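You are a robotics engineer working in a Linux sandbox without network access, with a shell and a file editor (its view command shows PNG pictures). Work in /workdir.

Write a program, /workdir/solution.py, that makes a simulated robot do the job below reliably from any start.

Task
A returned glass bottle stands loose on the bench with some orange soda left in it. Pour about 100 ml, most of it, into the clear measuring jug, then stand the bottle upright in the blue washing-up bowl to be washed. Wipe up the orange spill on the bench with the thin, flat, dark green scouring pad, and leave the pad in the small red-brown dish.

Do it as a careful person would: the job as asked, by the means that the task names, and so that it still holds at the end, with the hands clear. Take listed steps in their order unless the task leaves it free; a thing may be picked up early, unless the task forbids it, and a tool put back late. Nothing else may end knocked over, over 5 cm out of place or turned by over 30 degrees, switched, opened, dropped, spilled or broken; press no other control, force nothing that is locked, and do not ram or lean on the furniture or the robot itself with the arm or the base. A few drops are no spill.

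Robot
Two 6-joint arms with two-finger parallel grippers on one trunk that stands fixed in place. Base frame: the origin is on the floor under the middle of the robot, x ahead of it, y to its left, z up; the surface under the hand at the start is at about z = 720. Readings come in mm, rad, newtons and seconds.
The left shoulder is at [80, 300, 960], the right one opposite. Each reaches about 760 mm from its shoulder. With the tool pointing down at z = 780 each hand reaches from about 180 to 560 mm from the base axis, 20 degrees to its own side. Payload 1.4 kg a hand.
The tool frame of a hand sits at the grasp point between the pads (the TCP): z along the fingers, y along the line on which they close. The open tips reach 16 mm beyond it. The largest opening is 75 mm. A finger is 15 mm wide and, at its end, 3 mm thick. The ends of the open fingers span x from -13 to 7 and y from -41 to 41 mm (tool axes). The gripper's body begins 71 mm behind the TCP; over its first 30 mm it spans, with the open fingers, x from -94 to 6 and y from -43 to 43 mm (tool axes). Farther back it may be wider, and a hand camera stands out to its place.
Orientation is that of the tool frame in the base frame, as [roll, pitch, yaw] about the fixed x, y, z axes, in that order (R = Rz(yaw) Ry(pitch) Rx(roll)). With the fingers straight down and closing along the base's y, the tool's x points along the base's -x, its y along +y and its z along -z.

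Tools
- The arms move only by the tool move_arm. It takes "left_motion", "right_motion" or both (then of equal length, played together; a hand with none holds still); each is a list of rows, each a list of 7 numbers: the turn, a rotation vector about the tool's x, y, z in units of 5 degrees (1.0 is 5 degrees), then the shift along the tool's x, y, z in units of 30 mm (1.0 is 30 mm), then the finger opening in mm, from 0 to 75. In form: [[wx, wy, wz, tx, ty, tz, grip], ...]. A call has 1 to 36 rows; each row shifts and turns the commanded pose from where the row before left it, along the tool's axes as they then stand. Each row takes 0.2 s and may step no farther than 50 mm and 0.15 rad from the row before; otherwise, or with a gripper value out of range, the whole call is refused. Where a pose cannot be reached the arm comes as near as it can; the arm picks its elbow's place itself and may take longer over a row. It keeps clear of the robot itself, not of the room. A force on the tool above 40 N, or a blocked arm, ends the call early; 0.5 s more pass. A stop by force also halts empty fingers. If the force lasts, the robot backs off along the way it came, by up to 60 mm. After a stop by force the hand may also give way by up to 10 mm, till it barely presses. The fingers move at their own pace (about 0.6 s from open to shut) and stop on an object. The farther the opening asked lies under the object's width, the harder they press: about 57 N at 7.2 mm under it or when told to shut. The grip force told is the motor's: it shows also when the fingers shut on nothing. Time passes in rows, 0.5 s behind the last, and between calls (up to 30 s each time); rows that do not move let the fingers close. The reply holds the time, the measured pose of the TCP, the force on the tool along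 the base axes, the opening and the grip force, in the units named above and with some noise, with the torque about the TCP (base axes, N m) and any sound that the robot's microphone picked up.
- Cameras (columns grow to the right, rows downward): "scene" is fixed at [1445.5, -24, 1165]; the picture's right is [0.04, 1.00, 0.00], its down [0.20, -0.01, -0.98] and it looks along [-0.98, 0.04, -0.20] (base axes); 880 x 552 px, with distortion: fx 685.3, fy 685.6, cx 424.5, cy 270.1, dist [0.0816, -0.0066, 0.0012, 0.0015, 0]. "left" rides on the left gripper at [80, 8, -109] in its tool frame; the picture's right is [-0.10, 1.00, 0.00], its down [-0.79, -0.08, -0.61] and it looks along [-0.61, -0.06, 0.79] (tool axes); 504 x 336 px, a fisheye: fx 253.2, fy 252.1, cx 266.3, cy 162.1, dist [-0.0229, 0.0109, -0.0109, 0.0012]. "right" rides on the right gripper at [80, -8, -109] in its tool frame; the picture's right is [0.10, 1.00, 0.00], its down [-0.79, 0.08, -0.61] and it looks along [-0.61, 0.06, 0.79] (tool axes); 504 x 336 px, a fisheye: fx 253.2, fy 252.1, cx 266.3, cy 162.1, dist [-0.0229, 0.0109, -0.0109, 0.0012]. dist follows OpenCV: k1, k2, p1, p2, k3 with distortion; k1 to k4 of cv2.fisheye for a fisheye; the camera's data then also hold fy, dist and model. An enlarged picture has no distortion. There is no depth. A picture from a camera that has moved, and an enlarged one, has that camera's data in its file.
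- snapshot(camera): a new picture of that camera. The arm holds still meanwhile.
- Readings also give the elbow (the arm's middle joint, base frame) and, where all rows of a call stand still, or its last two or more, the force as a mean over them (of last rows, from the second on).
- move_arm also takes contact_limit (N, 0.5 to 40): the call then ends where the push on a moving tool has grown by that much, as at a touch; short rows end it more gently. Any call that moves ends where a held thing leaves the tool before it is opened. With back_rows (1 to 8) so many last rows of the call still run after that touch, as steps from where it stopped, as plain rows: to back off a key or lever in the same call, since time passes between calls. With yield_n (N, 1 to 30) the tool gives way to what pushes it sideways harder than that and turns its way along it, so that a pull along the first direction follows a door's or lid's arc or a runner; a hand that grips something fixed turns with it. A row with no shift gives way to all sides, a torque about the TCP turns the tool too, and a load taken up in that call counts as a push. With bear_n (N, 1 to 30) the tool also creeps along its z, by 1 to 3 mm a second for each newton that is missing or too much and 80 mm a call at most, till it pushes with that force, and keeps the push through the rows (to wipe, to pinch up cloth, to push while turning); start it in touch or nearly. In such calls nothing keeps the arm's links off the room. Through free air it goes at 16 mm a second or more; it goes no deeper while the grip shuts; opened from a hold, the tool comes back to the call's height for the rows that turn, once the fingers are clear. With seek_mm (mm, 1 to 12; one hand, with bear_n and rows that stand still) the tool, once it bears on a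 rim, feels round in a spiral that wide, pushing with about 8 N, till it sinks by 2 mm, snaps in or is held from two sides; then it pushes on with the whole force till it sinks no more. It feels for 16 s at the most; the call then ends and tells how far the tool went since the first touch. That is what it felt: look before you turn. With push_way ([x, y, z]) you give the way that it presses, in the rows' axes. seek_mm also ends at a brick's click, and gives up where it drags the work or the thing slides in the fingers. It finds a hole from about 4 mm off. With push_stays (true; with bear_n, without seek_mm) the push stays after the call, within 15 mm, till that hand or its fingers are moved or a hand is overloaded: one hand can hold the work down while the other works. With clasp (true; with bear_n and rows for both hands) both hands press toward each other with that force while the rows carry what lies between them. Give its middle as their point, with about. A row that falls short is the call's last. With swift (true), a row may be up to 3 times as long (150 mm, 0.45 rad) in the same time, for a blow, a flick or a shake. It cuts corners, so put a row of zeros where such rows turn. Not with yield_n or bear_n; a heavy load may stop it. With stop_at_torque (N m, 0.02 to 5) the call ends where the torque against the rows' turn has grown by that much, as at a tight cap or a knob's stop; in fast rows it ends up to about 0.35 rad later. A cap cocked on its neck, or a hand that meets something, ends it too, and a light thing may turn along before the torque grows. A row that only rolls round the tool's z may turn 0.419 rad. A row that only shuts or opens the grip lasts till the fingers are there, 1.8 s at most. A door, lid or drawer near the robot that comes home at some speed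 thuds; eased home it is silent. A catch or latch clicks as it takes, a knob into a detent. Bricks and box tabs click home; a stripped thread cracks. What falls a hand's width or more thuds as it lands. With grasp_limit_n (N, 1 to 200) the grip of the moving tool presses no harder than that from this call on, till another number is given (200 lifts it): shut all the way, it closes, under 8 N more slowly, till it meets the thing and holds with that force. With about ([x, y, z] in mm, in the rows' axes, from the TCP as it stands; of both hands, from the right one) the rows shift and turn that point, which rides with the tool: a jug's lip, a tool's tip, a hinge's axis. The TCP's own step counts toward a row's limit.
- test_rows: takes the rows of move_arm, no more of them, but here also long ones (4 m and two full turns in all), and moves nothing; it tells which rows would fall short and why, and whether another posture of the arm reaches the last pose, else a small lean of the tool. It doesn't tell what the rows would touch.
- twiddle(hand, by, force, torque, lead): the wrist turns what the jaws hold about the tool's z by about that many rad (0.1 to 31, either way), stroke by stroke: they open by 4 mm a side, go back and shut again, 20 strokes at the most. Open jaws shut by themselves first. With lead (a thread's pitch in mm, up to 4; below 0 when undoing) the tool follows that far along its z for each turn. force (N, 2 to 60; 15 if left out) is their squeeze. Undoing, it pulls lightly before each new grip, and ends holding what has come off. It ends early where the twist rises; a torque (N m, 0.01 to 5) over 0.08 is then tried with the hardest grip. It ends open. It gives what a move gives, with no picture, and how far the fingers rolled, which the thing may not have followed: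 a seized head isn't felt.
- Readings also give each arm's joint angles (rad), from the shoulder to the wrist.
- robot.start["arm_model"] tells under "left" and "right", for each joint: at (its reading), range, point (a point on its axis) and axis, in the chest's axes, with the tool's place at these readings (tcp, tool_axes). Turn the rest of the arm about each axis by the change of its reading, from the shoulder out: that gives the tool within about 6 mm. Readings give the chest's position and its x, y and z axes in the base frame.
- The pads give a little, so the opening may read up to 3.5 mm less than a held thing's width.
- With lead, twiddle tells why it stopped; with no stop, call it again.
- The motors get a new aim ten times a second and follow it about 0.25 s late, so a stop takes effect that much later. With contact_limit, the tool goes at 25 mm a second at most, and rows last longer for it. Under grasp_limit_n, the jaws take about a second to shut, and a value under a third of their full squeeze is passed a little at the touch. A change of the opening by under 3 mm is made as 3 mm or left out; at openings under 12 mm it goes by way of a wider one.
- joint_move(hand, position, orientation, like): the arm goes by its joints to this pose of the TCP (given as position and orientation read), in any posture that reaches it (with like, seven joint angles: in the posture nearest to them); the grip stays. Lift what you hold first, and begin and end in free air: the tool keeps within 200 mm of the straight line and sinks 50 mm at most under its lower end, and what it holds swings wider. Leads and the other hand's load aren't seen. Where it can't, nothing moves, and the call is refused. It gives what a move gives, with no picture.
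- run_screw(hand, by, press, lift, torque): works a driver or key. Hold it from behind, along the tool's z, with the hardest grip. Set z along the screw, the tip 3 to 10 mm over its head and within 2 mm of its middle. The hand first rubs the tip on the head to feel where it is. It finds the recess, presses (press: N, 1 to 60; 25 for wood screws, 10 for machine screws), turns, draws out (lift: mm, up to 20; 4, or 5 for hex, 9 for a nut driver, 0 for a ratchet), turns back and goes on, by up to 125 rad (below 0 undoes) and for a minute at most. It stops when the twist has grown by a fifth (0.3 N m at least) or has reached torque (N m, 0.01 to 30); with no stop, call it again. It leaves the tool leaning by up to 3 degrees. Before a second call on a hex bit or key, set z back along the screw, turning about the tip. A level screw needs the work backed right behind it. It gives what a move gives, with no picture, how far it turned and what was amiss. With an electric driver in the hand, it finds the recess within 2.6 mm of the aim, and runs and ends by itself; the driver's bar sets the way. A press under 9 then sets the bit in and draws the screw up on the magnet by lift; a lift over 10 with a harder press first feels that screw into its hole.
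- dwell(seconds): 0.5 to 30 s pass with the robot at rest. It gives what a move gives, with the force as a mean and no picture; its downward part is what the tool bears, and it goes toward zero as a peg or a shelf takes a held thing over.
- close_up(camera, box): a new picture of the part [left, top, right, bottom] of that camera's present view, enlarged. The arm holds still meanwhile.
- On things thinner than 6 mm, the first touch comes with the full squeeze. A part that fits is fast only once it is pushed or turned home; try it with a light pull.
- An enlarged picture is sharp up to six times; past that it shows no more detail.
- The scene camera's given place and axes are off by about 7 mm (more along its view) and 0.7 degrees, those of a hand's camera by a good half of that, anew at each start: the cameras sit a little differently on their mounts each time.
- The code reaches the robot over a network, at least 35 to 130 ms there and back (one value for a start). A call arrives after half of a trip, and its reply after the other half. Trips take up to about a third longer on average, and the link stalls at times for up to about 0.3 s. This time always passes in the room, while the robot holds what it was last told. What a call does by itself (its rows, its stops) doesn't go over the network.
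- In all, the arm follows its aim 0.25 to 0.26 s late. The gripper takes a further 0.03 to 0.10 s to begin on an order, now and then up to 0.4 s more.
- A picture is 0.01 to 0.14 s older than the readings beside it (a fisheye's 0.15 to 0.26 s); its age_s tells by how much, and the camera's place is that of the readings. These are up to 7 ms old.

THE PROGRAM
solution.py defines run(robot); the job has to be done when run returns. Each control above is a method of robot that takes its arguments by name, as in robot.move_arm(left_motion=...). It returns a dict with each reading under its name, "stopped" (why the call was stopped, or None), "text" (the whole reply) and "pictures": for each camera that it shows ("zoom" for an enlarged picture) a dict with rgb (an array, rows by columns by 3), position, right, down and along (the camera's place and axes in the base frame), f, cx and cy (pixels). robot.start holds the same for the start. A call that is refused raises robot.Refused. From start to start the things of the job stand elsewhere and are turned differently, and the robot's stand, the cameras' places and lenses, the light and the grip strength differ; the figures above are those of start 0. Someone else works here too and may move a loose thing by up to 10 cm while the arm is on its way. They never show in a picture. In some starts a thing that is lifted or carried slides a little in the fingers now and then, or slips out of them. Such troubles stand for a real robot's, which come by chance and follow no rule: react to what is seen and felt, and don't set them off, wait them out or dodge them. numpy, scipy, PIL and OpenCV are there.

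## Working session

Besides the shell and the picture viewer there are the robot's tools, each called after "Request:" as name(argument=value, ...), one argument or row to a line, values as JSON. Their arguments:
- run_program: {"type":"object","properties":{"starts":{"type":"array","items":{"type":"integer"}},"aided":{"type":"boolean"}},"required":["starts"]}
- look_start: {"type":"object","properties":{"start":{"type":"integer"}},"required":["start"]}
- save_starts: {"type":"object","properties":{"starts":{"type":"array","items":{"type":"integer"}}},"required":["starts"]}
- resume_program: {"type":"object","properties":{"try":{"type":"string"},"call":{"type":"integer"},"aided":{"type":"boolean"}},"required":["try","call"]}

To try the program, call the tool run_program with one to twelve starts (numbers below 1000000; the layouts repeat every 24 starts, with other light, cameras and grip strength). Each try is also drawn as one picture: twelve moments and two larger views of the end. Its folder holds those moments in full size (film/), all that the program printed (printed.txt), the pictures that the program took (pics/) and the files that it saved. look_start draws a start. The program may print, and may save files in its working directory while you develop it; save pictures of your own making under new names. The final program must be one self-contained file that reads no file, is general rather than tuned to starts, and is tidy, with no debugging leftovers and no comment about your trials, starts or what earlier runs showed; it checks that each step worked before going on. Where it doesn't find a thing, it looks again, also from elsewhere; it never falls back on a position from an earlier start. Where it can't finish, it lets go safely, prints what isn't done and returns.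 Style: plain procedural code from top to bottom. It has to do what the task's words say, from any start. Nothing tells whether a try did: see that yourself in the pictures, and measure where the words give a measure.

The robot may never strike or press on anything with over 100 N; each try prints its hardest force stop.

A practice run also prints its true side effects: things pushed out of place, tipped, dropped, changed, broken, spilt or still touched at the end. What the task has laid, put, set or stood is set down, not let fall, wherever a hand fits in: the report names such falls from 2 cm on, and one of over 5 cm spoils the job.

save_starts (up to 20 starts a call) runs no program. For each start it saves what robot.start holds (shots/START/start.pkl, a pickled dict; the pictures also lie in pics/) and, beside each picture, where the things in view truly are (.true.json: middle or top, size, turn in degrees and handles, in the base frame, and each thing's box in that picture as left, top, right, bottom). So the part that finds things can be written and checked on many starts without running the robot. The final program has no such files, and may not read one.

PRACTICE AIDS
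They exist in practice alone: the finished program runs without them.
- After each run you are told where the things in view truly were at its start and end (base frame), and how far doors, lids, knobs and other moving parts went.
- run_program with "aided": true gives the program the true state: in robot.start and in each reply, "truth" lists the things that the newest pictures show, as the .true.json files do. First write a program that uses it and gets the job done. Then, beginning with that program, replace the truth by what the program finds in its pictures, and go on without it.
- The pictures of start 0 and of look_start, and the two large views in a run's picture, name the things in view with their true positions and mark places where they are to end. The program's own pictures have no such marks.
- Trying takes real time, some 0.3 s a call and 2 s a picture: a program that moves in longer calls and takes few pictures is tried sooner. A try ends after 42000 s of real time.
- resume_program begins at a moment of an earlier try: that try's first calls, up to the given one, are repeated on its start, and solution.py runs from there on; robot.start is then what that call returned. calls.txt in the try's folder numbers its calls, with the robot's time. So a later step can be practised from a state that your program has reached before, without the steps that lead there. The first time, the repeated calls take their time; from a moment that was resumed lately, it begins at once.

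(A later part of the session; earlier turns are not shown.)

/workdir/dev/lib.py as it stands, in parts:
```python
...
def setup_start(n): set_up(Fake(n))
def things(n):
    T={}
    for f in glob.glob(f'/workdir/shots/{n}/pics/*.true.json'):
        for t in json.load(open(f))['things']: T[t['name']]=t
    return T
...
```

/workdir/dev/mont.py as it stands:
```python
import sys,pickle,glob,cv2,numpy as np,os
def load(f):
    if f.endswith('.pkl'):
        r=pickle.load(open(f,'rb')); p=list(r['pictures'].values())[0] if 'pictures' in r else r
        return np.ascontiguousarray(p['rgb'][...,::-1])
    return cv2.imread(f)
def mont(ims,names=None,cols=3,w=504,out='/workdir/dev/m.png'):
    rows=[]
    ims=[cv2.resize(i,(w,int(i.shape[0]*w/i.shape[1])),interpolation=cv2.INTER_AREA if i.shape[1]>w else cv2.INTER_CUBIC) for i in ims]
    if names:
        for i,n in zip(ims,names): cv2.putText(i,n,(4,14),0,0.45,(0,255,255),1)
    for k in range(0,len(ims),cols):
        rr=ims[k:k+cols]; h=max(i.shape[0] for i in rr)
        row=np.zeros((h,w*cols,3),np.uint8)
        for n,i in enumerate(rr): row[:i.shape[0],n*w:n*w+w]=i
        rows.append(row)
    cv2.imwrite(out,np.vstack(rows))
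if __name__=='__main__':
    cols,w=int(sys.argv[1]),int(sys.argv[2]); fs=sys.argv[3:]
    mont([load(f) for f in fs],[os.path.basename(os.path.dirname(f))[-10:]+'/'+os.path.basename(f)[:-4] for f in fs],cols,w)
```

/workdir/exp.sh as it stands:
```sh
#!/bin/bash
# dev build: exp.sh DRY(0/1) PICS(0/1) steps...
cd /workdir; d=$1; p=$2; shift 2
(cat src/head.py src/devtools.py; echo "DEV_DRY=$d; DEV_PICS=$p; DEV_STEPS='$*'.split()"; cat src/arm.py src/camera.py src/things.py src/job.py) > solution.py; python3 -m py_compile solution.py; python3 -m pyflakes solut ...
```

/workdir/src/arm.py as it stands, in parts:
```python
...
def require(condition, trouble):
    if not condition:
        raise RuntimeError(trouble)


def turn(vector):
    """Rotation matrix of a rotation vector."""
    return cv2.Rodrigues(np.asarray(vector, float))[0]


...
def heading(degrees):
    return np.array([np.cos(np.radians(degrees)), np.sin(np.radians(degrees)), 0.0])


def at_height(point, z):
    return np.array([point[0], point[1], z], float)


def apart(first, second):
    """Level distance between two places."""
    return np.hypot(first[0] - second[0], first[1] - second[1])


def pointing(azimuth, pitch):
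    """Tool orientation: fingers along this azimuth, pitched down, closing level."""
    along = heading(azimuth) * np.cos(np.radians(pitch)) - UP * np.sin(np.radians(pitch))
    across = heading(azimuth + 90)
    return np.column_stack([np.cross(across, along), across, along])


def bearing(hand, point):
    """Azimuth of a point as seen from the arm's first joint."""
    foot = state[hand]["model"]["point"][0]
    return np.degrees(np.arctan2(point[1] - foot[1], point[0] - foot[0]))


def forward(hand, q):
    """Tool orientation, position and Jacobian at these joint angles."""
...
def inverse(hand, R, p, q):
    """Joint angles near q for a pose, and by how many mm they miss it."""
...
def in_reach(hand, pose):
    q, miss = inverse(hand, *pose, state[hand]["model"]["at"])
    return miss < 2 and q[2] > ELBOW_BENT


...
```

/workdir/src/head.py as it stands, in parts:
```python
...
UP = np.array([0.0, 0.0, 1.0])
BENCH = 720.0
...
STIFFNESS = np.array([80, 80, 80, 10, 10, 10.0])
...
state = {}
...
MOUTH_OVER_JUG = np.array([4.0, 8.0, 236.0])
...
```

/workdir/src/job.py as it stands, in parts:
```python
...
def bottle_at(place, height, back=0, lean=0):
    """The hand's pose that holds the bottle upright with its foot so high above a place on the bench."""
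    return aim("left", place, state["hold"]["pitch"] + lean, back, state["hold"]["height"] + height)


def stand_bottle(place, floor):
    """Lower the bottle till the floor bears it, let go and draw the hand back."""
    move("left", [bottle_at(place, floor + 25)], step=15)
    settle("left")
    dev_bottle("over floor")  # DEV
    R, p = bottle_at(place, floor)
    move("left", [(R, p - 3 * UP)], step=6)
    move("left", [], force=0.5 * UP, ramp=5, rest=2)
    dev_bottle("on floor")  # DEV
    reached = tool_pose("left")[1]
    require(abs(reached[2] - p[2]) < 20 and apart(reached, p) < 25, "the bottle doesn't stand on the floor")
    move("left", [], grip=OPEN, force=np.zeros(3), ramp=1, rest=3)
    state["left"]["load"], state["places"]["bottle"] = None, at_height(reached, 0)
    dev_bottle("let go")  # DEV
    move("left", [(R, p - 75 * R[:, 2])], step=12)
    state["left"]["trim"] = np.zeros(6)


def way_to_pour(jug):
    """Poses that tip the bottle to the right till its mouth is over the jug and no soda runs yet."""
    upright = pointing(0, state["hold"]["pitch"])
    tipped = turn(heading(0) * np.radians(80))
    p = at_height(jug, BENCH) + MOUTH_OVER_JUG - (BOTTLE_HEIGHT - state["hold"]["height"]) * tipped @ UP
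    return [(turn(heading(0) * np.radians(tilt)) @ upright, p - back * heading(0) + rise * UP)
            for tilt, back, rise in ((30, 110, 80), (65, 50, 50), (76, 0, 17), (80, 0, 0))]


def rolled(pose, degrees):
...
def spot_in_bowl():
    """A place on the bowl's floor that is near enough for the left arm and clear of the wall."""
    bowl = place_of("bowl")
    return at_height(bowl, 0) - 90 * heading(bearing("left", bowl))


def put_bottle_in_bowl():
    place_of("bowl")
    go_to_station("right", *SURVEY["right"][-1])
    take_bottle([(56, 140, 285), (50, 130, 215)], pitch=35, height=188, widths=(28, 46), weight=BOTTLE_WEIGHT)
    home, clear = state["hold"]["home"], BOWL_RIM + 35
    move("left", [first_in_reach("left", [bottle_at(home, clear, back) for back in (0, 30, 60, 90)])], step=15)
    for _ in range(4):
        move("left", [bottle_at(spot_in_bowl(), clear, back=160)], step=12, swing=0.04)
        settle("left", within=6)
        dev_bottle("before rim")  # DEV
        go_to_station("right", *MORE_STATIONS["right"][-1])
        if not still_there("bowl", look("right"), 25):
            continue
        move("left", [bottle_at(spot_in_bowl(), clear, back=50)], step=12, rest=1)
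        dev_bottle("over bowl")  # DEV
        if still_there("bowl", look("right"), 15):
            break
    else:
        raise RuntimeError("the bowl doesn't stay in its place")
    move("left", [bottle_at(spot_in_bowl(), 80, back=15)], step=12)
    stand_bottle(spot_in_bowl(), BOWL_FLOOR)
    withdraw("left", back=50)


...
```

```bash
cd /workdir && for s in 028_start164 028_start170; do echo == $s; sed -n '/===== put_bottle/,/===== check/p' runs/$s/dev.txt | grep -v "pic v\| r p=\|look right" | tail -n +9 | cut -c1-135; done; echo; for d in runs/02[1-8]_*; do echo -n "$(basename $d) "; python3 - $d <<'E'
import sys,re
t=open(sys.argv[1]+'/dev.txt').read()
out=[]
for part in t.split('===== ')[1:]:
    n=part.split()[0]
    for h in 'lr':
        m=re.findall(r' '+h+r' p=.*j4=(-?[\d.]+) q3=([\d.]+)',part)
        if m and min(float(b) for a,b in m)<0.7: out.append(f"{n[:9]} {h} q3 {min(float(b) for a,b in m)} j4 {max(abs(float(a)) for a,b in m)}")
print('; '.join(out))
E
done | grep q3
```

```text
== 028_start164
t=118.9 l p=413 167 934 err=0 1 -1 / -0.1 -0.1 -0.3 j4=0.006 q3=2.10 F=-0 -0 1 w=74.6  [534.0, 124.0, 834.0] tilt 0 yaw 124.0  
t=121.8 l p=531 123 902 err=-4 3 -6 / 0.2 0.7 -0.5 j4=0.010 q3=1.92 F=-8 2 -1 w=74.6  [534.0, 124.0, 834.0] tilt 0 yaw 124.0  
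t=122.9 l p=536 121 909 err=2 -0 1 / 0.0 -0.3 -0.3 j4=0.006 q3=1.90 F=-5 1 -1 w=74.6  [534.0, 124.0, 834.0] tilt 0 yaw 124.0  
t=124.6 l p=537 121 911 err=3 -0 3 / -0.1 -0.6 -0.2 j4=0.006 q3=1.90 F=-1 2 1 w=38.2  [534.0, 124.0, 834.0] tilt 0 yaw 124.0  
t=127.2 l p=536 121 957 err=1 -0 -11 / 0.4 1.0 -0.2 j4=0.080 q3=1.77 F=-1 0 -7 w=38.2  [530.0, 125.0, 878.0] tilt 1 yaw 124.0  
   BOTTLE lifted [530.0, 125.0, 878.0] tilt 1 foot/top [763.0, 993.0] in tool [67.61  1.87 40.54]
t=129.6 l p=539 120 1099 err=2 -0 2 / -0.1 -0.5 -0.2 j4=0.085 q3=1.25 F=-7 3 -10 w=38.2  [535.0, 124.0, 1020.0] tilt 0 yaw 124.0  
t=131.1 l p=590 141 1098 err=0 -0 2 / -0.0 -0.1 -0.1 j4=0.095 q3=0.95 F=-14 4 -14 w=36.5  [585.0, 142.0, 1013.0] tilt 1 yaw 128.0  
   BOTTLE before rim [585.0, 142.0, 1013.0] tilt 1 foot/top [899.0, 1128.0] in tool [72.16 -0.02 44.29]
   find bowl [805.64 159.54 -46.17] 0.97 true [806. 170.] -45.0
t=135.7 l p=564 206 1088 err=4 0 -8 / 0.3 1.1 0.1 j4=0.100 q3=1.24 F=9 -1 -0 w=36.5  [559.0, 208.0, 1004.0] tilt 0 yaw 134.0  
t=136.6 l p=560 206 1096 err=-0 0 0 / 0.1 -0.3 0.1 j4=0.093 q3=1.27 F=2 -0 -6 w=36.5  [556.0, 208.0, 1013.0] tilt 1 yaw 134.0  
   BOTTLE before rim [556.0, 208.0, 1013.0] tilt 1 foot/top [898.0, 1127.0] in tool [70.64  1.05 44.17]
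   find bowl [804.57 160.59 135.  ] 0.98 true [806. 170.] -45.0
t=140.9 l p=654 188 1093 err=-13 1 -3 / -0.2 -1.7 -0.1 j4=0.103 q3=0.33 F=-6 2 -7 w=36.5  [655.0, 190.0, 1011.0] tilt 2 yaw 134.0  
   BOTTLE over bowl [655.0, 190.0, 1011.0] tilt 2 foot/top [895.0, 1126.0] in tool [68.6   2.16 45.7 ]
   find bowl [804.57 160.59 135.  ] 0.95 true [806. 170.] -45.0
t=144.1 l p=701 179 989 err=-0 -1 -2 / 0.1 0.6 0.0 j4=0.159 q3=0.34 F=9 -2 -6 w=36.5  [698.0, 182.0, 908.0] tilt 1 yaw 134.0  
t=145.4 l p=710 177 946 err=-6 -1 6 / 0.1 0.4 0.0 j4=0.102 q3=0.59 F=-10 1 -7 w=36.5  [702.0, 181.0, 858.0] tilt 0 yaw 134.0  
t=146.4 l p=720 176 950 err=4 -1 10 / -0.3 -1.8 0.1 j4=0.079 q3=0.55 F=-3 -0 -6 w=36.5  [716.0, 179.0, 863.0] tilt 3 yaw 134.0  
t=147.3 l p=717 177 935 err=1 0 -6 / 0.1 0.5 0.0 j4=0.096 q3=0.52 F=-13 2 -7 w=36.5  [711.0, 181.0, 851.0] tilt 1 yaw 134.0  
t=148.3 l p=717 176 937 err=1 -1 -3 / -0.2 -0.2 -0.3 j4=0.078 q3=0.57 F=13 -2 -4 w=36.5  [710.0, 181.0, 846.0] tilt 1 yaw 134.0  
   BOTTLE over floor [710.0, 181.0, 846.0] tilt 1 foot/top [732.0, 961.0] in tool [79.16  3.26 45.03]
t=149.8 l p=722 176 924 err=6 -1 12 / -0.6 -2.3 -0.1 j4=0.069 q3=0.70 F=10 -2 -0 w=36.5  [716.0, 180.0, 838.0] tilt 0 yaw 134.0  
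t=151.8 l p=721 176 922 err=5 -1 10 / -0.5 -1.8 -0.2 j4=-0.014 q3=0.70 F=-6 -0 -0 w=36.5  [716.0, 180.0, 838.0] tilt 0 yaw 134.0  
   BOTTLE on floor [716.0, 180.0, 838.0] tilt 0 foot/top [724.0, 952.0] in tool [73.21  2.89 41.36]
t=153.1 l p=719 177 920 err=2 -0 8 / -0.4 -1.0 -0.3 j4=0.009 q3=0.70 F=0 -1 0 w=74.4  [715.0, 179.0, 838.0] tilt 0 yaw 134.0  
   BOTTLE let go [715.0, 179.0, 838.0] tilt 0 foot/top [724.0, 952.0] in tool [70.06  1.59 42.44]
t=155.1 l p=658 188 952 err=3 -0 -6 / -0.1 0.1 -0.1 j4=0.011 q3=1.19 F=12 -3 1 w=74.4  [715.0, 179.0, 838.0] tilt 0 yaw 134.0  
t=156.4 l p=618 196 992 err=2 0 2 / -0.2 -0.4 -0.2 j4=-0.002 q3=1.37 F=2 -0 -2 w=74.4  [715.0, 179.0, 838.0] tilt 0 yaw 134.0  
===== check_bottle_upright 156.4
== 028_start170
t=101.4 l p=498 103 902 err=-6 -0 -6 / 0.4 0.9 -0.2 j4=0.008 q3=2.04 F=-2 1 0 w=74.8  [502.0, 108.0, 834.0] tilt 0 yaw -130.0  
t=102.4 l p=506 100 910 err=1 -4 2 / -0.2 -0.5 -0.2 j4=0.002 q3=2.02 F=-6 3 1 w=74.8  [502.0, 108.0, 834.0] tilt 0 yaw -130.0  
t=103.6 l p=507 102 910 err=2 -2 2 / -0.2 -0.5 -0.1 j4=-0.002 q3=2.02 F=-2 -1 1 w=74.8  [502.0, 108.0, 834.0] tilt 0 yaw -130.0  
t=104.6 l p=505 103 908 err=1 -0 0 / -0.1 -0.0 -0.1 j4=0.001 q3=2.02 F=-2 0 0 w=74.8  [502.0, 108.0, 834.0] tilt 0 yaw -130.0  
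t=106.4 l p=506 103 909 err=1 0 1 / -0.0 -0.0 0.0 j4=-0.001 q3=2.02 F=1 -1 1 w=38.8  [500.0, 105.0, 835.0] tilt 1 yaw -131.0  
t=109.1 l p=503 105 955 err=-1 2 -13 / 0.4 1.2 0.0 j4=0.071 q3=1.90 F=-1 0 -9 w=38.8  [495.0, 107.0, 879.0] tilt 2 yaw -131.0  
   BOTTLE lifted [495.0, 107.0, 879.0] tilt 2 foot/top [763.0, 994.0] in tool [65.68 -1.57 38.33]
t=111.5 l p=506 104 1084 err=0 1 -9 / 0.2 0.7 -0.2 j4=0.069 q3=1.44 F=-6 4 -12 w=37.4  [499.0, 104.0, 1006.0] tilt 1 yaw -128.0  
t=114.9 l p=553 259 1090 err=-2 1 -3 / 0.3 0.4 0.1 j4=0.082 q3=1.38 F=-8 -0 -10 w=37.4  [547.0, 254.0, 1013.0] tilt 2 yaw -109.0  
   BOTTLE before rim [547.0, 254.0, 1013.0] tilt 2 foot/top [898.0, 1128.0] in tool [66.28 -5.92 39.84]
   find bowl [807.5  153.66 131.18] 0.98 true [806. 170.] -45.0
t=119.4 l p=561 204 1091 err=-2 2 -3 / -0.1 0.4 0.3 j4=0.080 q3=1.30 F=-6 2 -9 w=37.4  [554.0, 202.0, 1013.0] tilt 2 yaw -115.0  
   BOTTLE before rim [554.0, 202.0, 1013.0] tilt 2 foot/top [898.0, 1128.0] in tool [66.78 -2.99 40.05]
   find bowl [808.55 156.84 133.26] 0.99 true [806. 170.] -45.0
t=124.2 l p=660 186 1077 err=-11 3 -17 / -0.1 0.5 0.2 j4=0.112 q3=0.30 F=-1 0 -4 w=37.4  [654.0, 182.0, 998.0] tilt 2 yaw -115.0  
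   BOTTLE over bowl [654.0, 182.0, 998.0] tilt 2 foot/top [883.0, 1113.0] in tool [67.2  -4.72 41.71]
   find bowl [808.05 157.34 134.58] 0.93 true [806. 170.] -45.0
t=127.3 l p=702 178 977 err=-3 1 -11 / 0.3 1.8 0.1 j4=0.101 q3=0.51 F=-1 -0 -6 w=37.4  [695.0, 175.0, 898.0] tilt 1 yaw -115.0  
t=128.9 l p=717 175 940 err=-3 1 3 / 0.1 0.6 0.1 j4=0.107 q3=0.59 F=-16 3 -6 w=37.4  [712.0, 171.0, 861.0] tilt 2 yaw -115.0  
t=130.0 l p=720 174 939 err=0 0 2 / -0.0 0.0 0.3 j4=0.120 q3=0.58 F=-1 -0 -4 w=37.4  [716.0, 171.0, 859.0] tilt 3 yaw -115.0  
   BOTTLE over floor [716.0, 171.0, 859.0] tilt 3 foot/top [744.0, 975.0] in tool [67.48 -3.96 43.15]
t=131.6 l p=730 173 918 err=10 -1 9 / -0.4 -2.6 0.3 j4=0.079 q3=0.70 F=13 -3 -1 w=37.4  [721.0, 170.0, 838.0] tilt 1 yaw -114.0  
t=133.6 l p=727 173 916 err=7 -2 6 / -0.4 -2.5 0.1 j4=-0.034 q3=0.74 F=6 -0 2 w=37.4  [720.0, 170.0, 838.0] tilt 0 yaw -114.0  
   BOTTLE on floor [720.0, 170.0, 838.0] tilt 0 foot/top [724.0, 952.0] in tool [68.85 -3.98 36.2 ]
t=135.0 l p=723 174 910 err=3 -0 0 / -0.1 -1.0 0.0 j4=0.000 q3=0.74 F=0 0 0 w=75.1  [720.0, 170.0, 838.0] tilt 0 yaw -114.0  
   BOTTLE let go [720.0, 170.0, 838.0] tilt 0 foot/top [724.0, 952.0] in tool [60.58 -4.42 38.45]
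t=137.1 l p=660 186 942 err=1 1 -14 / 0.2 0.7 0.1 j4=0.007 q3=1.23 F=8 -2 2 w=75.1  [720.0, 170.0, 838.0] tilt 0 yaw -114.0  
t=138.5 l p=620 193 981 err=1 -0 -9 / 0.2 0.7 0.0 j4=-0.005 q3=1.39 F=2 -1 -2 w=75.1  [720.0, 170.0, 838.0] tilt 0 yaw -114.0  
===== check_bottle_upright 138.5

021_start21 put_bottl l q3 0.37 j4 0.1
021_start3 put_bottl l q3 0.69 j4 0.085
022_start107 put_bottl l q3 0.6 j4 0.09
022_start113 put_bottl l q3 0.68 j4 0.102
022_start115 put_bottl l q3 0.38 j4 0.118; wipe_spil r q3 0.62 j4 0.086
022_start119 pour_soda l q3 0.61 j4 0.104; put_bottl l q3 0.37 j4 0.107
023_start130 put_bottl l q3 0.38 j4 0.11
023_start131 put_bottl l q3 0.41 j4 0.115
023_start134 put_bottl l q3 0.39 j4 0.108
023_start138 put_bottl l q3 0.49 j4 0.097
023_start140 pour_soda l q3 0.6 j4 0.131; put_bottl l q3 0.3 j4 0.112
027_start1016 put_bottl l q3 0.41 j4 0.096
027_start1039 put_bottl l q3 0.48 j4 0.093
028_start161 put_bottl l q3 0.65 j4 0.109; wipe_spil r q3 0.31 j4 0.053
028_start162 put_bottl l q3 0.36 j4 0.107
028_start164 pour_soda l q3 0.3 j4 0.125; put_bottl l q3 0.33 j4 0.159; wipe_spil r q3 0.26 j4 0.068
028_start170 put_bottl l q3 0.3 j4 0.12
```

```bash
cd /workdir && cat > dev/k6.py <<'E'
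exec(open('/workdir/dev/lib.py').read()); exec(open('/workdir/src/things.py').read())
DEV_DRY=0; exec(open('/workdir/src/job.py').read())
setup_start(20); state['left']['model']['range'][2,0]=0.02
def q3(pose,e=(0,0,0),f=5):
    R,p=pose; R=R@turn(-np.radians(e)); q,m=inverse('left',R,p+8*UP,state['left']['model']['at'])
    tau=forward('left',q)[2][:3].T@(-f*UP)/1000/STIFFNESS
    R2,p2,_=forward('left',q-tau)
    return f"{q[2]:.2f}/{(q-tau)[2]:.2f}({m:.0f},{abs(tau[3]):.3f})"
state['hold']=dict(pitch=35,height=188)
for bowl in((806,170),(806,311)):
  state['places']['bowl']=np.r_[bowl,-45]; s=spot_in_bowl()
  for e in(0,4,-4):
    print(bowl,'e',e)
    for h,back,lean in((185,50,0),(185,65,0),(185,50,-4),(185,65,-4),(185,80,-4),(80,15,0),(29,0,0)):
        print('  ',(h,back,lean),q3(bottle_at(s,h,back,lean),(0,e,0),4.4),end='')
    print()
state['hold']=dict(pitch=22,height=92)
def pourpose(jug,az,near=0):
    T=turn(heading(az)*np.radians(80)); p=at_height(jug,BENCH)+MOUTH_OVER_JUG-near*heading(-25)-136*T@UP
    return T@pointing(az,22),p
for jug in((697,-61),(697,10),(620,-40)):
  for e in((0,0,0),(0,4,0),(0,-4,0),(4,0,0),(-4,0,0)):
    print(jug,e,*[f"{az}: "+q3(pourpose(jug,az),e) for az in(0,-8,-16,-24)],'near',q3(pourpose(jug,0,15),e))
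E
python3 dev/k6.py; grep "look left" runs/028_start164/dev.txt runs/028_start170/dev.txt | cut -c1-100 | head -8
```

```text
(806, 170) e 0
   (185, 50, 0) 0.43/0.41(13,0.076)   (185, 65, 0) 0.24/0.22(1,0.076)   (185, 50, -4) 0.47/0.45(0,0.081)   (185, 65, -4) 0.73/0.71(0,0.081)   (185, 80, -4) 0.89/0.87(0,0.081)   (80, 15, 0) 0.63/0.61(0,0.076)   (29, 0, 0) 0.72/0.69(0,0.076)
(806, 170) e 4
   (185, 50, 0) 0.47/0.45(0,0.081)   (185, 65, 0) 0.73/0.71(0,0.081)   (185, 50, -4) 0.80/0.77(0,0.085)   (185, 65, -4) 0.95/0.92(0,0.085)   (185, 80, -4) 1.07/1.05(0,0.085)   (80, 15, 0) 0.87/0.85(0,0.081)   (29, 0, 0) 0.92/0.90(0,0.081)
(806, 170) e -4
   (185, 50, 0) 0.43/0.41(29,0.071)   (185, 65, 0) 0.43/0.41(18,0.071)   (185, 50, -4) 0.43/0.41(13,0.076)   (185, 65, -4) 0.24/0.22(1,0.076)   (185, 80, -4) 0.64/0.62(0,0.076)   (80, 15, 0) 0.43/0.41(7,0.070)   (29, 0, 0) 0.24/0.22(1,0.070)
(806, 311) e 0
   (185, 50, 0) 0.41/0.39(4,0.076)   (185, 65, 0) 0.58/0.56(0,0.076)   (185, 50, -4) 0.68/0.66(0,0.081)   (185, 65, -4) 0.86/0.83(0,0.081)   (185, 80, -4) 0.99/0.97(0,0.081)   (80, 15, 0) 0.80/0.78(0,0.076)   (29, 0, 0) 0.87/0.84(0,0.076)
(806, 311) e 4
   (185, 50, 0) 0.68/0.66(0,0.081)   (185, 65, 0) 0.86/0.83(0,0.081)   (185, 50, -4) 0.91/0.89(0,0.085)   (185, 65, -4) 1.04/1.02(0,0.085)   (185, 80, -4) 1.15/1.13(0,0.085)   (80, 15, 0) 0.99/0.97(0,0.081)   (29, 0, 0) 1.03/1.01(0,0.081)
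(806, 311) e -4
   (185, 50, 0) 0.43/0.41(21,0.071)   (185, 65, 0) 0.43/0.41(10,0.070)   (185, 50, -4) 0.41/0.39(4,0.076)   (185, 65, -4) 0.58/0.56(0,0.076)   (185, 80, -4) 0.79/0.76(0,0.076)   (80, 15, 0) 0.48/0.46(0,0.070)   (29, 0, 0) 0.62/0.60(0,0.070)
(697, -61) (0, 0, 0) 0: 0.69/0.66(0,0.068) -8: 0.77/0.74(0,0.081) -16: 0.79/0.77(0,0.093) -24: 0.77/0.74(0,0.103) near 0.90/0.88(0,0.067)
(697, -61) (0, 4, 0) 0: 0.85/0.83(0,0.074) -8: 0.90/0.88(0,0.087) -16: 0.91/0.88(0,0.098) -24: 0.87/0.84(0,0.108) near 1.02/1.00(0,0.073)
(697, -61) (0, -4, 0) 0: 0.37/0.35(0,0.061) -8: 0.57/0.55(0,0.075) -16: 0.63/0.61(0,0.087) -24: 0.63/0.60(0,0.098) near 0.74/0.72(0,0.061)
(697, -61) (4, 0, 0) 0: 0.67/0.65(0,0.067) -8: 0.75/0.73(0,0.080) -16: 0.78/0.76(0,0.092) -24: 0.76/0.73(0,0.103) near 0.89/0.86(0,0.067)
(697, -61) (-4, 0, 0) 0: 0.67/0.64(0,0.068) -8: 0.75/0.73(0,0.081) -16: 0.78/0.75(0,0.093) -24: 0.75/0.72(0,0.103) near 0.88/0.86(0,0.067)
(697, 10) (0, 0, 0) 0: 1.11/1.08(0,0.076) -8: 1.14/1.11(0,0.089) -16: 1.13/1.10(0,0.100) -24: 1.09/1.07(0,0.109) near 1.24/1.21(0,0.076)
(697, 10) (0, 4, 0) 0: 1.20/1.18(0,0.082) -8: 1.22/1.19(0,0.094) -16: 1.20/1.17(0,0.105) -24: 1.15/1.12(0,0.113) near 1.32/1.30(0,0.082)
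(697, 10) (0, -4, 0) 0: 1.00/0.98(0,0.070) -8: 1.04/1.02(0,0.083) -16: 1.05/1.02(0,0.094) -24: 1.02/1.00(0,0.104) near 1.14/1.12(0,0.070)
(697, 10) (4, 0, 0) 0: 1.10/1.08(0,0.075) -8: 1.13/1.10(0,0.088) -16: 1.12/1.10(0,0.099) -24: 1.09/1.06(0,0.109) near 1.23/1.21(0,0.075)
(697, 10) (-4, 0, 0) 0: 1.10/1.08(0,0.076) -8: 1.13/1.10(0,0.089) -16: 1.12/1.09(0,0.100) -24: 1.08/1.05(0,0.108) near 1.23/1.21(0,0.076)
(620, -40) (0, 0, 0) 0: 1.43/1.41(0,0.064) -8: 1.47/1.45(0,0.078) -16: 1.49/1.46(0,0.090) -24: 1.48/1.45(0,0.101) near 1.53/1.51(0,0.063)
(620, -40) (0, 4, 0) 0: 1.51/1.48(0,0.070) -8: 1.54/1.51(0,0.084) -16: 1.55/1.52(0,0.096) -24: 1.53/1.50(0,0.106) near 1.60/1.58(0,0.070)
(620, -40) (0, -4, 0) 0: 1.34/1.32(0,0.057) -8: 1.39/1.37(0,0.072) -16: 1.42/1.39(0,0.085) -24: 1.42/1.39(0,0.096) near 1.45/1.43(0,0.057)
(620, -40) (4, 0, 0) 0: 1.42/1.40(0,0.063) -8: 1.46/1.44(0,0.077) -16: 1.48/1.46(0,0.090) -24: 1.47/1.45(0,0.101) near 1.52/1.50(0,0.063)
(620, -40) (-4, 0, 0) 0: 1.42/1.40(0,0.064) -8: 1.46/1.44(0,0.078) -16: 1.48/1.45(0,0.090) -24: 1.47/1.44(0,0.101) near 1.52/1.50(0,0.063)
runs/028_start164/dev.txt:   look left 8 [ 2.06 -1.9   1.56] [-3.35 -1.48  5.3 ]
runs/028_start164/dev.txt:   look left 8 [ 0.8  -3.15  1.61] [ 1.55 -2.72  4.45]
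runs/028_start164/dev.txt:   look left 8 [ 1.92 -2.05  1.51] [-3.58 -1.    6.5 ]
runs/028_start164/dev.txt:   look left 8 [ 2.08 -1.93  1.66] [-5.79 -0.94  6.64]
runs/028_start164/dev.txt:   look left 8 [ 2.07 -2.09  1.48] [-3.76 -0.95  5.64]
runs/028_start164/dev.txt:   look left 8 [ 2.16 -1.91  1.69] [-6.1  -1.32  6.14]
runs/028_start164/dev.txt:   look left 8 [ 2.02 -2.02  1.47] [-3.8  -0.9   5.86]
runs/028_start164/dev.txt:   look left 8 [ 1.89 -1.96  1.51] [-4.81 -1.52  6.72]
```

```bash
cd /workdir && python3 - <<'E'
p='src/job.py'; s=open(p).read()
def rep(a,b):
    global s
    assert s.count(a)==1,a
    s=s.replace(a,b)
rep('''tipped @ UP
    return [''','''tipped @ UP
    outward = heading(bearing("left", p))
    if not in_reach("left", (tipped @ upright, p + 35 * outward)):
        p = p - 15 * outward
    return [''')
rep('pitch=35, height=188','pitch=31, height=188')
rep('bottle_at(spot_in_bowl(), clear, back=50)]','bottle_at(spot_in_bowl(), clear, back=55, lean=-3)]')
rep('require(abs(reached[2] - p[2]) < 20 and apart(reached, p) < 25,','require(-20 < reached[2] - p[2] < 40 and apart(reached, p) < 30,')
open(p,'w').write(s)
E
python3 dev/mont.py 3 504 runs/028_start160/v028_right.pkl runs/028_start161/v030_right.pkl runs/028_start162/v028_right.pkl runs/028_start164/v032_right.pkl runs/028_start170/v029_right.pkl runs/028_start171/v031_right.pkl
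```

```text
(no output)
```

View /workdir/dev/m.png

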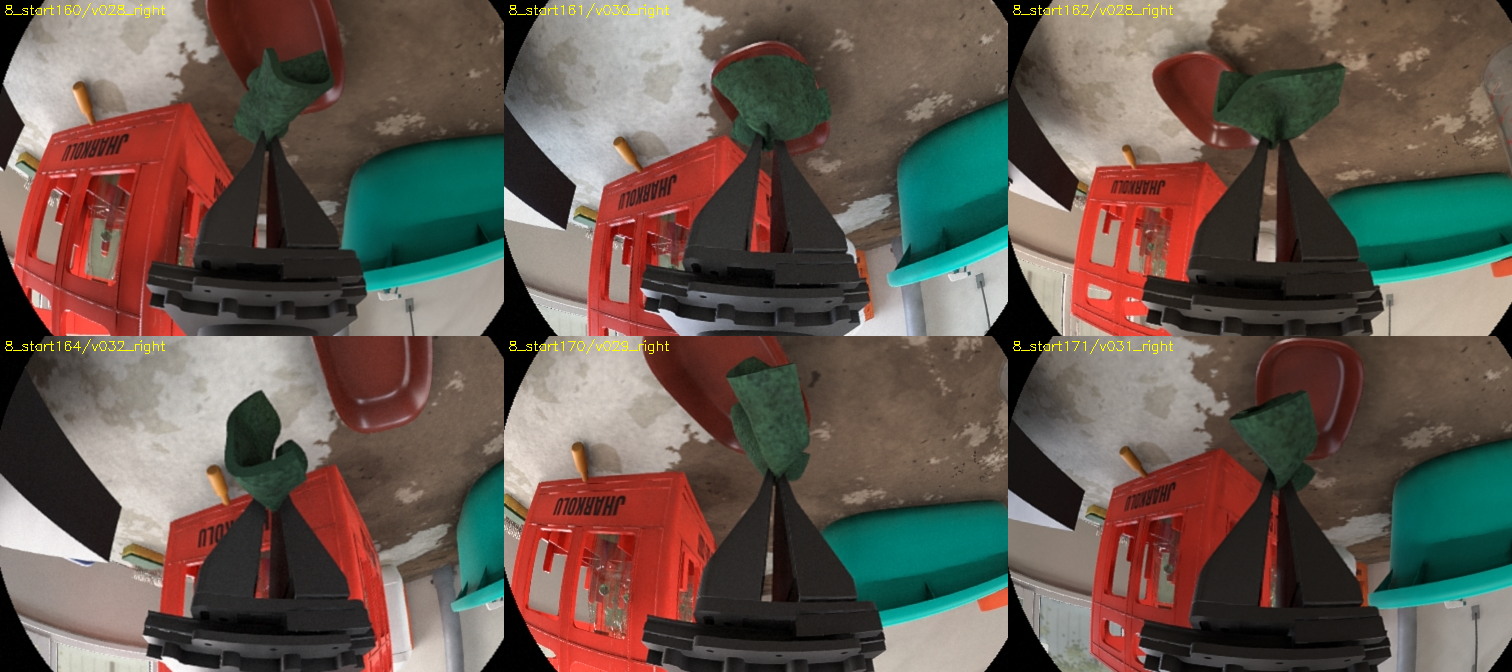

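```bash
cd /workdir; ./exp.sh 0 0 pour_soda put_bottle_in_bowl check_bottle_upright wipe_spill put_pad_in_dish && grep -n "^DEV_" solution.py
```

```text
109:DEV_SHIFT=0
127:DEV_DRY=0; DEV_PICS=0; DEV_STEPS='pour_soda put_bottle_in_bowl check_bottle_upright wipe_spill put_pad_in_dish'.split()
```

Request:
run_program(
  starts=[164,167,194,169,187,195,157],
  aided=true,
)

```text
start 164: the program ran to its end; ended at 239 s after 152 calls; force stops 0; side effects: none; picture: runs/029_start164/film.png
truly, at the start (base frame, mm): spare bottle middle [525.0, 128.0, 834.0], turned 117.0 degrees; measuring jug middle [710.0, -74.0, 792.0], turned -45.0 degrees; washing up bowl middle [806.0, 170.0, 795.0], turned -45.0 degrees; scouring pad middle [689.0, -245.0, 723.0], its own corners [[714.0, -169.0, 723.0], [614.0, -245.0, 723.0], [663.0, -319.0, 725.0], [762.0, -244.0, 723.0]], 100% lying open; soap dish middle [408.0, -302.0, 735.0], turned 111.0 degrees; clean bottle middle [388.0, -526.0, 842.0], turned 83.0 degrees; clean bottle middle [325.0, -559.0, 842.0], turned -36.0 degrees; marble opener middle [258.0, -498.0, 729.0], turned -176.0 degrees; clean bottle middle [421.0, -588.0, 842.0], turned 111.0 degrees; clean bottle middle [359.0, -620.0, 842.0], turned -13.0 degrees; clean bottle crate middle [379.0, -729.0, 895.0], turned -61.0 degrees
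truly, at the end (base frame, mm): spare bottle middle [719.0, 182.0, 838.0], turned 128.0 degrees; measuring jug middle [710.0, -74.0, 792.0], turned -45.0 degrees; washing up bowl middle [806.0, 170.0, 795.0], turned -45.0 degrees; scouring pad middle [404.0, -310.0, 736.0], its own corners [[426.0, -338.0, 727.0], [386.0, -252.0, 727.0], [407.0, -264.0, 727.0], [405.0, -358.0, 727.0]], 50% lying open; soap dish middle [408.0, -302.0, 735.0], turned 111.0 degrees; clean bottle middle [388.0, -526.0, 842.0], turned 83.0 degrees; clean bottle middle [325.0, -559.0, 842.0], turned -36.0 degrees; clean bottle middle [421.0, -588.0, 842.0], turned 111.0 degrees; marble opener middle [258.0, -498.0, 729.0], turned -176.0 degrees; clean bottle middle [359.0, -620.0, 842.0], turned -13.0 degrees
The jug holds 111 ml.
The job is done.

start 167: the program ran to its end; ended at 238 s after 138 calls; force stops 0; side effects: none; picture: runs/029_start167/film.png
truly, at the start (base frame, mm): spare bottle middle [563.0, -18.0, 834.0], turned -52.0 degrees; measuring jug middle [710.0, -74.0, 792.0], turned -45.0 degrees; washing up bowl middle [806.0, 170.0, 795.0], turned -45.0 degrees; scouring pad middle [689.0, -245.0, 723.0], its own corners [[714.0, -169.0, 723.0], [614.0, -245.0, 723.0], [663.0, -319.0, 725.0], [762.0, -244.0, 723.0]], 100% lying open; soap dish middle [356.0, -267.0, 735.0], turned 138.0 degrees; clean bottle middle [388.0, -526.0, 842.0], turned 83.0 degrees; clean bottle middle [325.0, -559.0, 842.0], turned -36.0 degrees; marble opener middle [258.0, -498.0, 729.0], turned -176.0 degrees; clean bottle middle [421.0, -588.0, 842.0], turned 111.0 degrees; clean bottle middle [359.0, -620.0, 842.0], turned -13.0 degrees; clean bottle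 middle [454.0, -649.0, 842.0], turned 124.0 degrees; clean bottle middle [394.0, -682.0, 842.0], turned -57.0 degrees; clean bottle middle [331.0, -714.0, 842.0], turned -65.0 degrees; clean bottle crate middle [379.0, -729.0, 895.0], turned -61.0 degrees
truly, at the end (base frame, mm): spare bottle middle [716.0, 177.0, 838.0], turned -37.0 degrees; measuring jug middle [710.0, -74.0, 792.0], turned -45.0 degrees; washing up bowl middle [806.0, 170.0, 795.0], turned -45.0 degrees; scouring pad middle [351.0, -263.0, 733.0], its own corners [[412.0, -273.0, 738.0], [338.0, -202.0, 752.0], [314.0, -231.0, 727.0], [366.0, -316.0, 727.0]], 69% lying open; soap dish middle [356.0, -267.0, 735.0], turned 138.0 degrees; clean bottle middle [325.0, -559.0, 842.0], turned -36.0 degrees; clean bottle middle [421.0, -588.0, 842.0], turned 111.0 degrees; marble opener middle [258.0, -498.0, 729.0], turned -176.0 degrees
The jug holds 105 ml.
The job is done.

start 194: the program ran to its end; ended at 224 s after 144 calls; force stops 0; side effects: none; picture: runs/029_start194/film.png
truly, at the start (base frame, mm): spare bottle middle [494.0, 117.0, 834.0], turned -132.0 degrees; measuring jug middle [676.0, -73.0, 792.0], turned 43.0 degrees; washing up bowl middle [806.0, 170.0, 795.0], turned -45.0 degrees; scouring pad middle [689.0, -245.0, 723.0], its own corners [[714.0, -169.0, 723.0], [614.0, -245.0, 723.0], [663.0, -319.0, 725.0], [762.0, -244.0, 723.0]], 100% lying open; soap dish middle [408.0, -301.0, 735.0], turned 146.0 degrees; clean bottle middle [388.0, -526.0, 842.0], turned 83.0 degrees; clean bottle middle [325.0, -559.0, 842.0], turned -36.0 degrees; marble opener middle [258.0, -498.0, 729.0], turned -176.0 degrees; clean bottle middle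 [421.0, -588.0, 842.0], turned 111.0 degrees; clean bottle middle [359.0, -620.0, 842.0], turned -13.0 degrees; clean bottle middle [454.0, -649.0, 842.0], turned 124.0 degrees; clean bottle middle [394.0, -682.0, 842.0], turned -57.0 degrees; clean bottle middle [331.0, -714.0, 842.0], turned -65.0 degrees; clean bottle crate middle [379.0, -729.0, 895.0], turned -61.0 degrees
truly, at the end (base frame, mm): spare bottle middle [720.0, 179.0, 838.0], turned -120.0 degrees; measuring jug middle [676.0, -73.0, 792.0], turned 43.0 degrees; washing up bowl middle [806.0, 170.0, 795.0], turned -45.0 degrees; scouring pad middle [400.0, -310.0, 733.0], its own corners [[450.0, -297.0, 732.0], [381.0, -254.0, 727.0], [354.0, -287.0, 727.0], [434.0, -353.0, 728.0]], 60% lying open; soap dish middle [403.0, -304.0, 735.0], turned 144.0 degrees; clean bottle middle [388.0, -526.0, 842.0], turned 83.0 degrees; clean bottle middle [325.0, -559.0, 842.0], turned -36.0 degrees; clean bottle middle [421.0, -588.0, 842.0], turned 111.0 degrees; marble opener middle [258.0, -498.0, 729.0], turned -176.0 degrees; clean bottle middle [359.0, -620.0, 842.0], turned -13.0 degrees
The jug holds 95 ml.
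The job is done.

start 169: the program ran to its end; ended at 212 s after 138 calls; force stops 0; side effects: none; picture: runs/029_start169/film.png
truly, at the start (base frame, mm): spare bottle middle [474.0, 231.0, 834.0], turned -23.0 degrees; measuring jug middle [710.0, 67.0, 792.0], turned -45.0 degrees; washing up bowl middle [806.0, 311.0, 795.0], turned -45.0 degrees; scouring pad middle [689.0, -104.0, 723.0], its own corners [[714.0, -28.0, 723.0], [614.0, -103.0, 723.0], [663.0, -177.0, 725.0], [762.0, -102.0, 723.0]], 100% lying open; soap dish middle [409.0, -170.0, 735.0], turned 61.0 degrees; clean bottle middle [388.0, -384.0, 842.0], turned 83.0 degrees; clean bottle middle [421.0, -447.0, 842.0], turned 111.0 degrees; clean bottle middle [325.0, -418.0, 842.0], turned -36.0 degrees; clean bottle middle [454.0, -508.0, 842.0], turned 124.0 degrees; clean bottle middle [359.0, -479.0, 842.0], turned -13.0 degrees; clean bottle middle [394.0, -541.0, 842.0], turned -57.0 degrees; clean bottle middle [487.0, -566.0, 842.0], turned 122.0 degrees; marble opener middle [258.0, -357.0, 729.0], turned -176.0 degrees; clean bottle crate middle [379.0, -588.0, 895.0], turned -61.0 degrees; clean bottle middle [331.0, -573.0, 842.0], turned -65.0 degrees; clean bottle middle [521.0, -628.0, 842.0], turned 99.0 degrees
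truly, at the end (base frame, mm): spare bottle middle [714.0, 318.0, 838.0], turned -9.0 degrees; measuring jug middle [710.0, 67.0, 792.0], turned -45.0 degrees; washing up bowl middle [806.0, 311.0, 795.0], turned -45.0 degrees; scouring pad middle [407.0, -169.0, 734.0], its own corners [[432.0, -110.0, 733.0], [354.0, -174.0, 760.0], [377.0, -215.0, 727.0], [446.0, -172.0, 727.0]], 64% lying open; soap dish middle [409.0, -170.0, 735.0], turned 60.0 degrees; clean bottle middle [388.0, -384.0, 842.0], turned 83.0 degrees; clean bottle middle [325.0, -418.0, 842.0], turned -36.0 degrees; clean bottle middle [421.0, -447.0, 842.0], turned 111.0 degrees; clean bottle middle [359.0, -479.0, 842.0], turned -13.0 degrees; marble opener middle [258.0, -357.0, 729.0], turned -176.0 degrees; clean bottle middle [454.0, -508.0, 842.0], turned 124.0 degrees; clean bottle middle [394.0, -541.0, 842.0], turned -57.0 degrees; clean bottle middle [331.0, -573.0, 842.0], turned -65.0 degrees; clean bottle crate middle [379.0, -588.0, 895.0], turned -61.0 degrees
The jug holds 99 ml.
The job is done.

start 187: the program ran to its end; ended at 224 s after 140 calls; force stops 0; side effects: none; picture: runs/029_start187/film.png
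truly, at the start (base frame, mm): spare bottle middle [538.0, 190.0, 834.0], turned -144.0 degrees; measuring jug middle [710.0, 67.0, 792.0], turned -45.0 degrees; washing up bowl middle [806.0, 311.0, 795.0], turned -45.0 degrees; scouring pad middle [689.0, -104.0, 723.0], its own corners [[714.0, -28.0, 723.0], [614.0, -103.0, 723.0], [663.0, -177.0, 725.0], [762.0, -102.0, 723.0]], 100% lying open; soap dish middle [415.0, -177.0, 735.0], turned 145.0 degrees; clean bottle middle [388.0, -384.0, 842.0], turned 83.0 degrees; clean bottle middle [421.0, -447.0, 842.0], turned 111.0 degrees; clean bottle middle [454.0, -508.0, 842.0], turned 124.0 degrees; clean bottle middle [359.0, -479.0, 842.0], turned -13.0 degrees; clean bottle middle [394.0, -541.0, 842.0], turned -57.0 degrees; clean bottle middle [487.0, -566.0, 842.0], turned 122.0 degrees; marble opener middle [258.0, -357.0, 729.0], turned -176.0 degrees; clean bottle middle [425.0, -601.0, 842.0], turned -14.0 degrees; clean bottle crate middle [379.0, -588.0, 895.0], turned -61.0 degrees; clean bottle middle [331.0, -573.0, 842.0], turned -65.0 degrees; clean bottle middle [521.0, -628.0, 842.0], turned 99.0 degrees
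truly, at the end (base frame, mm): spare bottle middle [716.0, 309.0, 838.0], turned -135.0 degrees; measuring jug middle [710.0, 67.0, 792.0], turned -45.0 degrees; washing up bowl middle [806.0, 311.0, 795.0], turned -45.0 degrees; scouring pad middle [413.0, -180.0, 733.0], its own corners [[477.0, -179.0, 746.0], [387.0, -122.0, 737.0], [367.0, -159.0, 727.0], [424.0, -207.0, 726.0]], 65% lying open; soap dish middle [415.0, -177.0, 735.0], turned 145.0 degrees; clean bottle middle [388.0, -384.0, 842.0], turned 83.0 degrees; clean bottle middle [325.0, -418.0, 842.0], turned -36.0 degrees; clean bottle middle [421.0, -447.0, 842.0], turned 111.0 degrees; clean bottle middle [359.0, -479.0, 842.0], turned -13.0 degrees; marble opener middle [258.0, -357.0, 729.0], turned -176.0 degrees; clean bottle middle [454.0, -508.0, 842.0], turned 124.0 degrees; clean bottle middle [394.0, -541.0, 842.0], turned -57.0 degrees; clean bottle middle [487.0, -566.0, 842.0], turned 122.0 degrees; clean bottle middle [331.0, -573.0, 842.0], turned -65.0 degrees; clean bottle crate middle [379.0, -588.0, 895.0], turned -61.0 degrees; clean bottle middle [425.0, -601.0, 842.0], turned -14.0 degrees
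The jug holds 97 ml.
The job is done.

start 195: the program ran to its end; ended at 308 s after 193 calls; force stops 0; side effects: none; picture: runs/029_start195/film.png
truly, at the start (base frame, mm): spare bottle middle [401.0, 91.0, 834.0], turned 43.0 degrees; measuring jug middle [591.0, -40.0, 792.0], turned 148.0 degrees; washing up bowl middle [771.0, 205.0, 795.0], turned -45.0 degrees; scouring pad middle [654.0, -210.0, 723.0], its own corners [[679.0, -134.0, 723.0], [579.0, -209.0, 723.0], [627.0, -283.0, 725.0], [727.0, -208.0, 723.0]], 100% lying open; soap dish middle [470.0, -327.0, 735.0], turned 93.0 degrees; clean bottle middle [353.0, -490.0, 842.0], turned 83.0 degrees; clean bottle middle [290.0, -524.0, 842.0], turned -36.0 degrees; clean bottle middle [385.0, -553.0, 842.0], turned 111.0 degrees; marble opener middle [223.0, -463.0, 729.0], turned -176.0 degrees; clean bottle middle [324.0, -585.0, 842.0], turned -13.0 degrees; clean bottle middle [419.0, -614.0, 842.0], turned 124.0 degrees; clean bottle middle [358.0, -647.0, 842.0], turned -57.0 degrees; clean bottle middle [452.0, -673.0, 842.0], turned 122.0 degrees; clean bottle crate middle [343.0, -694.0, 895.0], turned -61.0 degrees; clean bottle middle [390.0, -707.0, 842.0], turned -14.0 degrees; clean bottle middle [486.0, -734.0, 842.0], turned 99.0 degrees
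truly, at the end (base frame, mm): spare bottle middle [671.0, 194.0, 838.0], turned 58.0 degrees; measuring jug middle [591.0, -40.0, 792.0], turned 149.0 degrees; washing up bowl middle [771.0, 205.0, 795.0], turned -45.0 degrees; scouring pad middle [469.0, -331.0, 733.0], its own corners [[509.0, -356.0, 741.0], [494.0, -277.0, 727.0], [444.0, -299.0, 726.0], [449.0, -380.0, 726.0]], 60% lying open; soap dish middle [470.0, -327.0, 735.0], turned 93.0 degrees; clean bottle middle [353.0, -490.0, 842.0], turned 83.0 degrees; clean bottle middle [385.0, -553.0, 842.0], turned 111.0 degrees; marble opener middle [223.0, -463.0, 729.0], turned -176.0 degrees; clean bottle middle [324.0, -585.0, 842.0], turned -13.0 degrees; clean bottle middle [419.0, -614.0, 842.0], turned 124.0 degrees
Trouble in pour_soda: the left arm stopped: stopped in row 10 (left hand): the held thing left the tool; the commanded pose is now the measured one.
The jug holds 109 ml.
Trouble in put_bottle_in_bowl: the left arm stopped: stopped in row 10 (left hand): the held thing left the tool; the commanded pose is now the measured one.
Trouble in put_bottle_in_bowl: the left arm stopped: stopped in row 10 (left hand): the held thing left the tool; the commanded pose is now the measured one.
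The job is done.

start 157: the program ran to its end; ended at 223 s after 142 calls; force stops 0; side effects: none; picture: runs/029_start157/film.png
truly, at the start (base frame, mm): spare bottle middle [503.0, 153.0, 834.0], turned -135.0 degrees; measuring jug middle [628.0, -23.0, 792.0], turned 134.0 degrees; washing up bowl middle [771.0, 205.0, 795.0], turned -45.0 degrees; scouring pad middle [654.0, -210.0, 723.0], its own corners [[679.0, -134.0, 723.0], [579.0, -209.0, 723.0], [627.0, -283.0, 725.0], [727.0, -208.0, 723.0]], 100% lying open; soap dish middle [426.0, -297.0, 735.0], turned 134.0 degrees; clean bottle middle [353.0, -490.0, 842.0], turned 83.0 degrees; clean bottle middle [290.0, -524.0, 842.0], turned -36.0 degrees; clean bottle middle [385.0, -553.0, 842.0], turned 111.0 degrees; marble opener middle [223.0, -463.0, 729.0], turned -176.0 degrees; clean bottle middle [324.0, -585.0, 842.0], turned -13.0 degrees; clean bottle middle [419.0, -614.0, 842.0], turned 124.0 degrees; clean bottle middle [358.0, -647.0, 842.0], turned -57.0 degrees; clean bottle middle [452.0, -673.0, 842.0], turned 122.0 degrees; clean bottle crate middle [343.0, -694.0, 895.0], turned -61.0 degrees; clean bottle middle [390.0, -707.0, 842.0], turned -14.0 degrees; clean bottle middle [486.0, -734.0, 842.0], turned 99.0 degrees
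truly, at the end (base frame, mm): spare bottle middle [678.0, 208.0, 838.0], turned -124.0 degrees; measuring jug middle [628.0, -23.0, 792.0], turned 134.0 degrees; washing up bowl middle [771.0, 205.0, 795.0], turned -45.0 degrees; scouring pad middle [425.0, -302.0, 733.0], its own corners [[483.0, -312.0, 737.0], [428.0, -254.0, 727.0], [385.0, -268.0, 727.0], [441.0, -351.0, 727.0]], 62% lying open; soap dish middle [426.0, -297.0, 735.0], turned 134.0 degrees; clean bottle middle [353.0, -490.0, 842.0], turned 83.0 degrees; clean bottle middle [290.0, -524.0, 842.0], turned -36.0 degrees; clean bottle middle [385.0, -553.0, 842.0], turned 111.0 degrees; marble opener middle [223.0, -463.0, 729.0], turned -176.0 degrees; clean bottle middle [324.0, -585.0, 842.0], turned -13.0 degrees; clean bottle middle [419.0, -614.0, 842.0], turned 124.0 degrees
The jug holds 95 ml.
The job is done.
```

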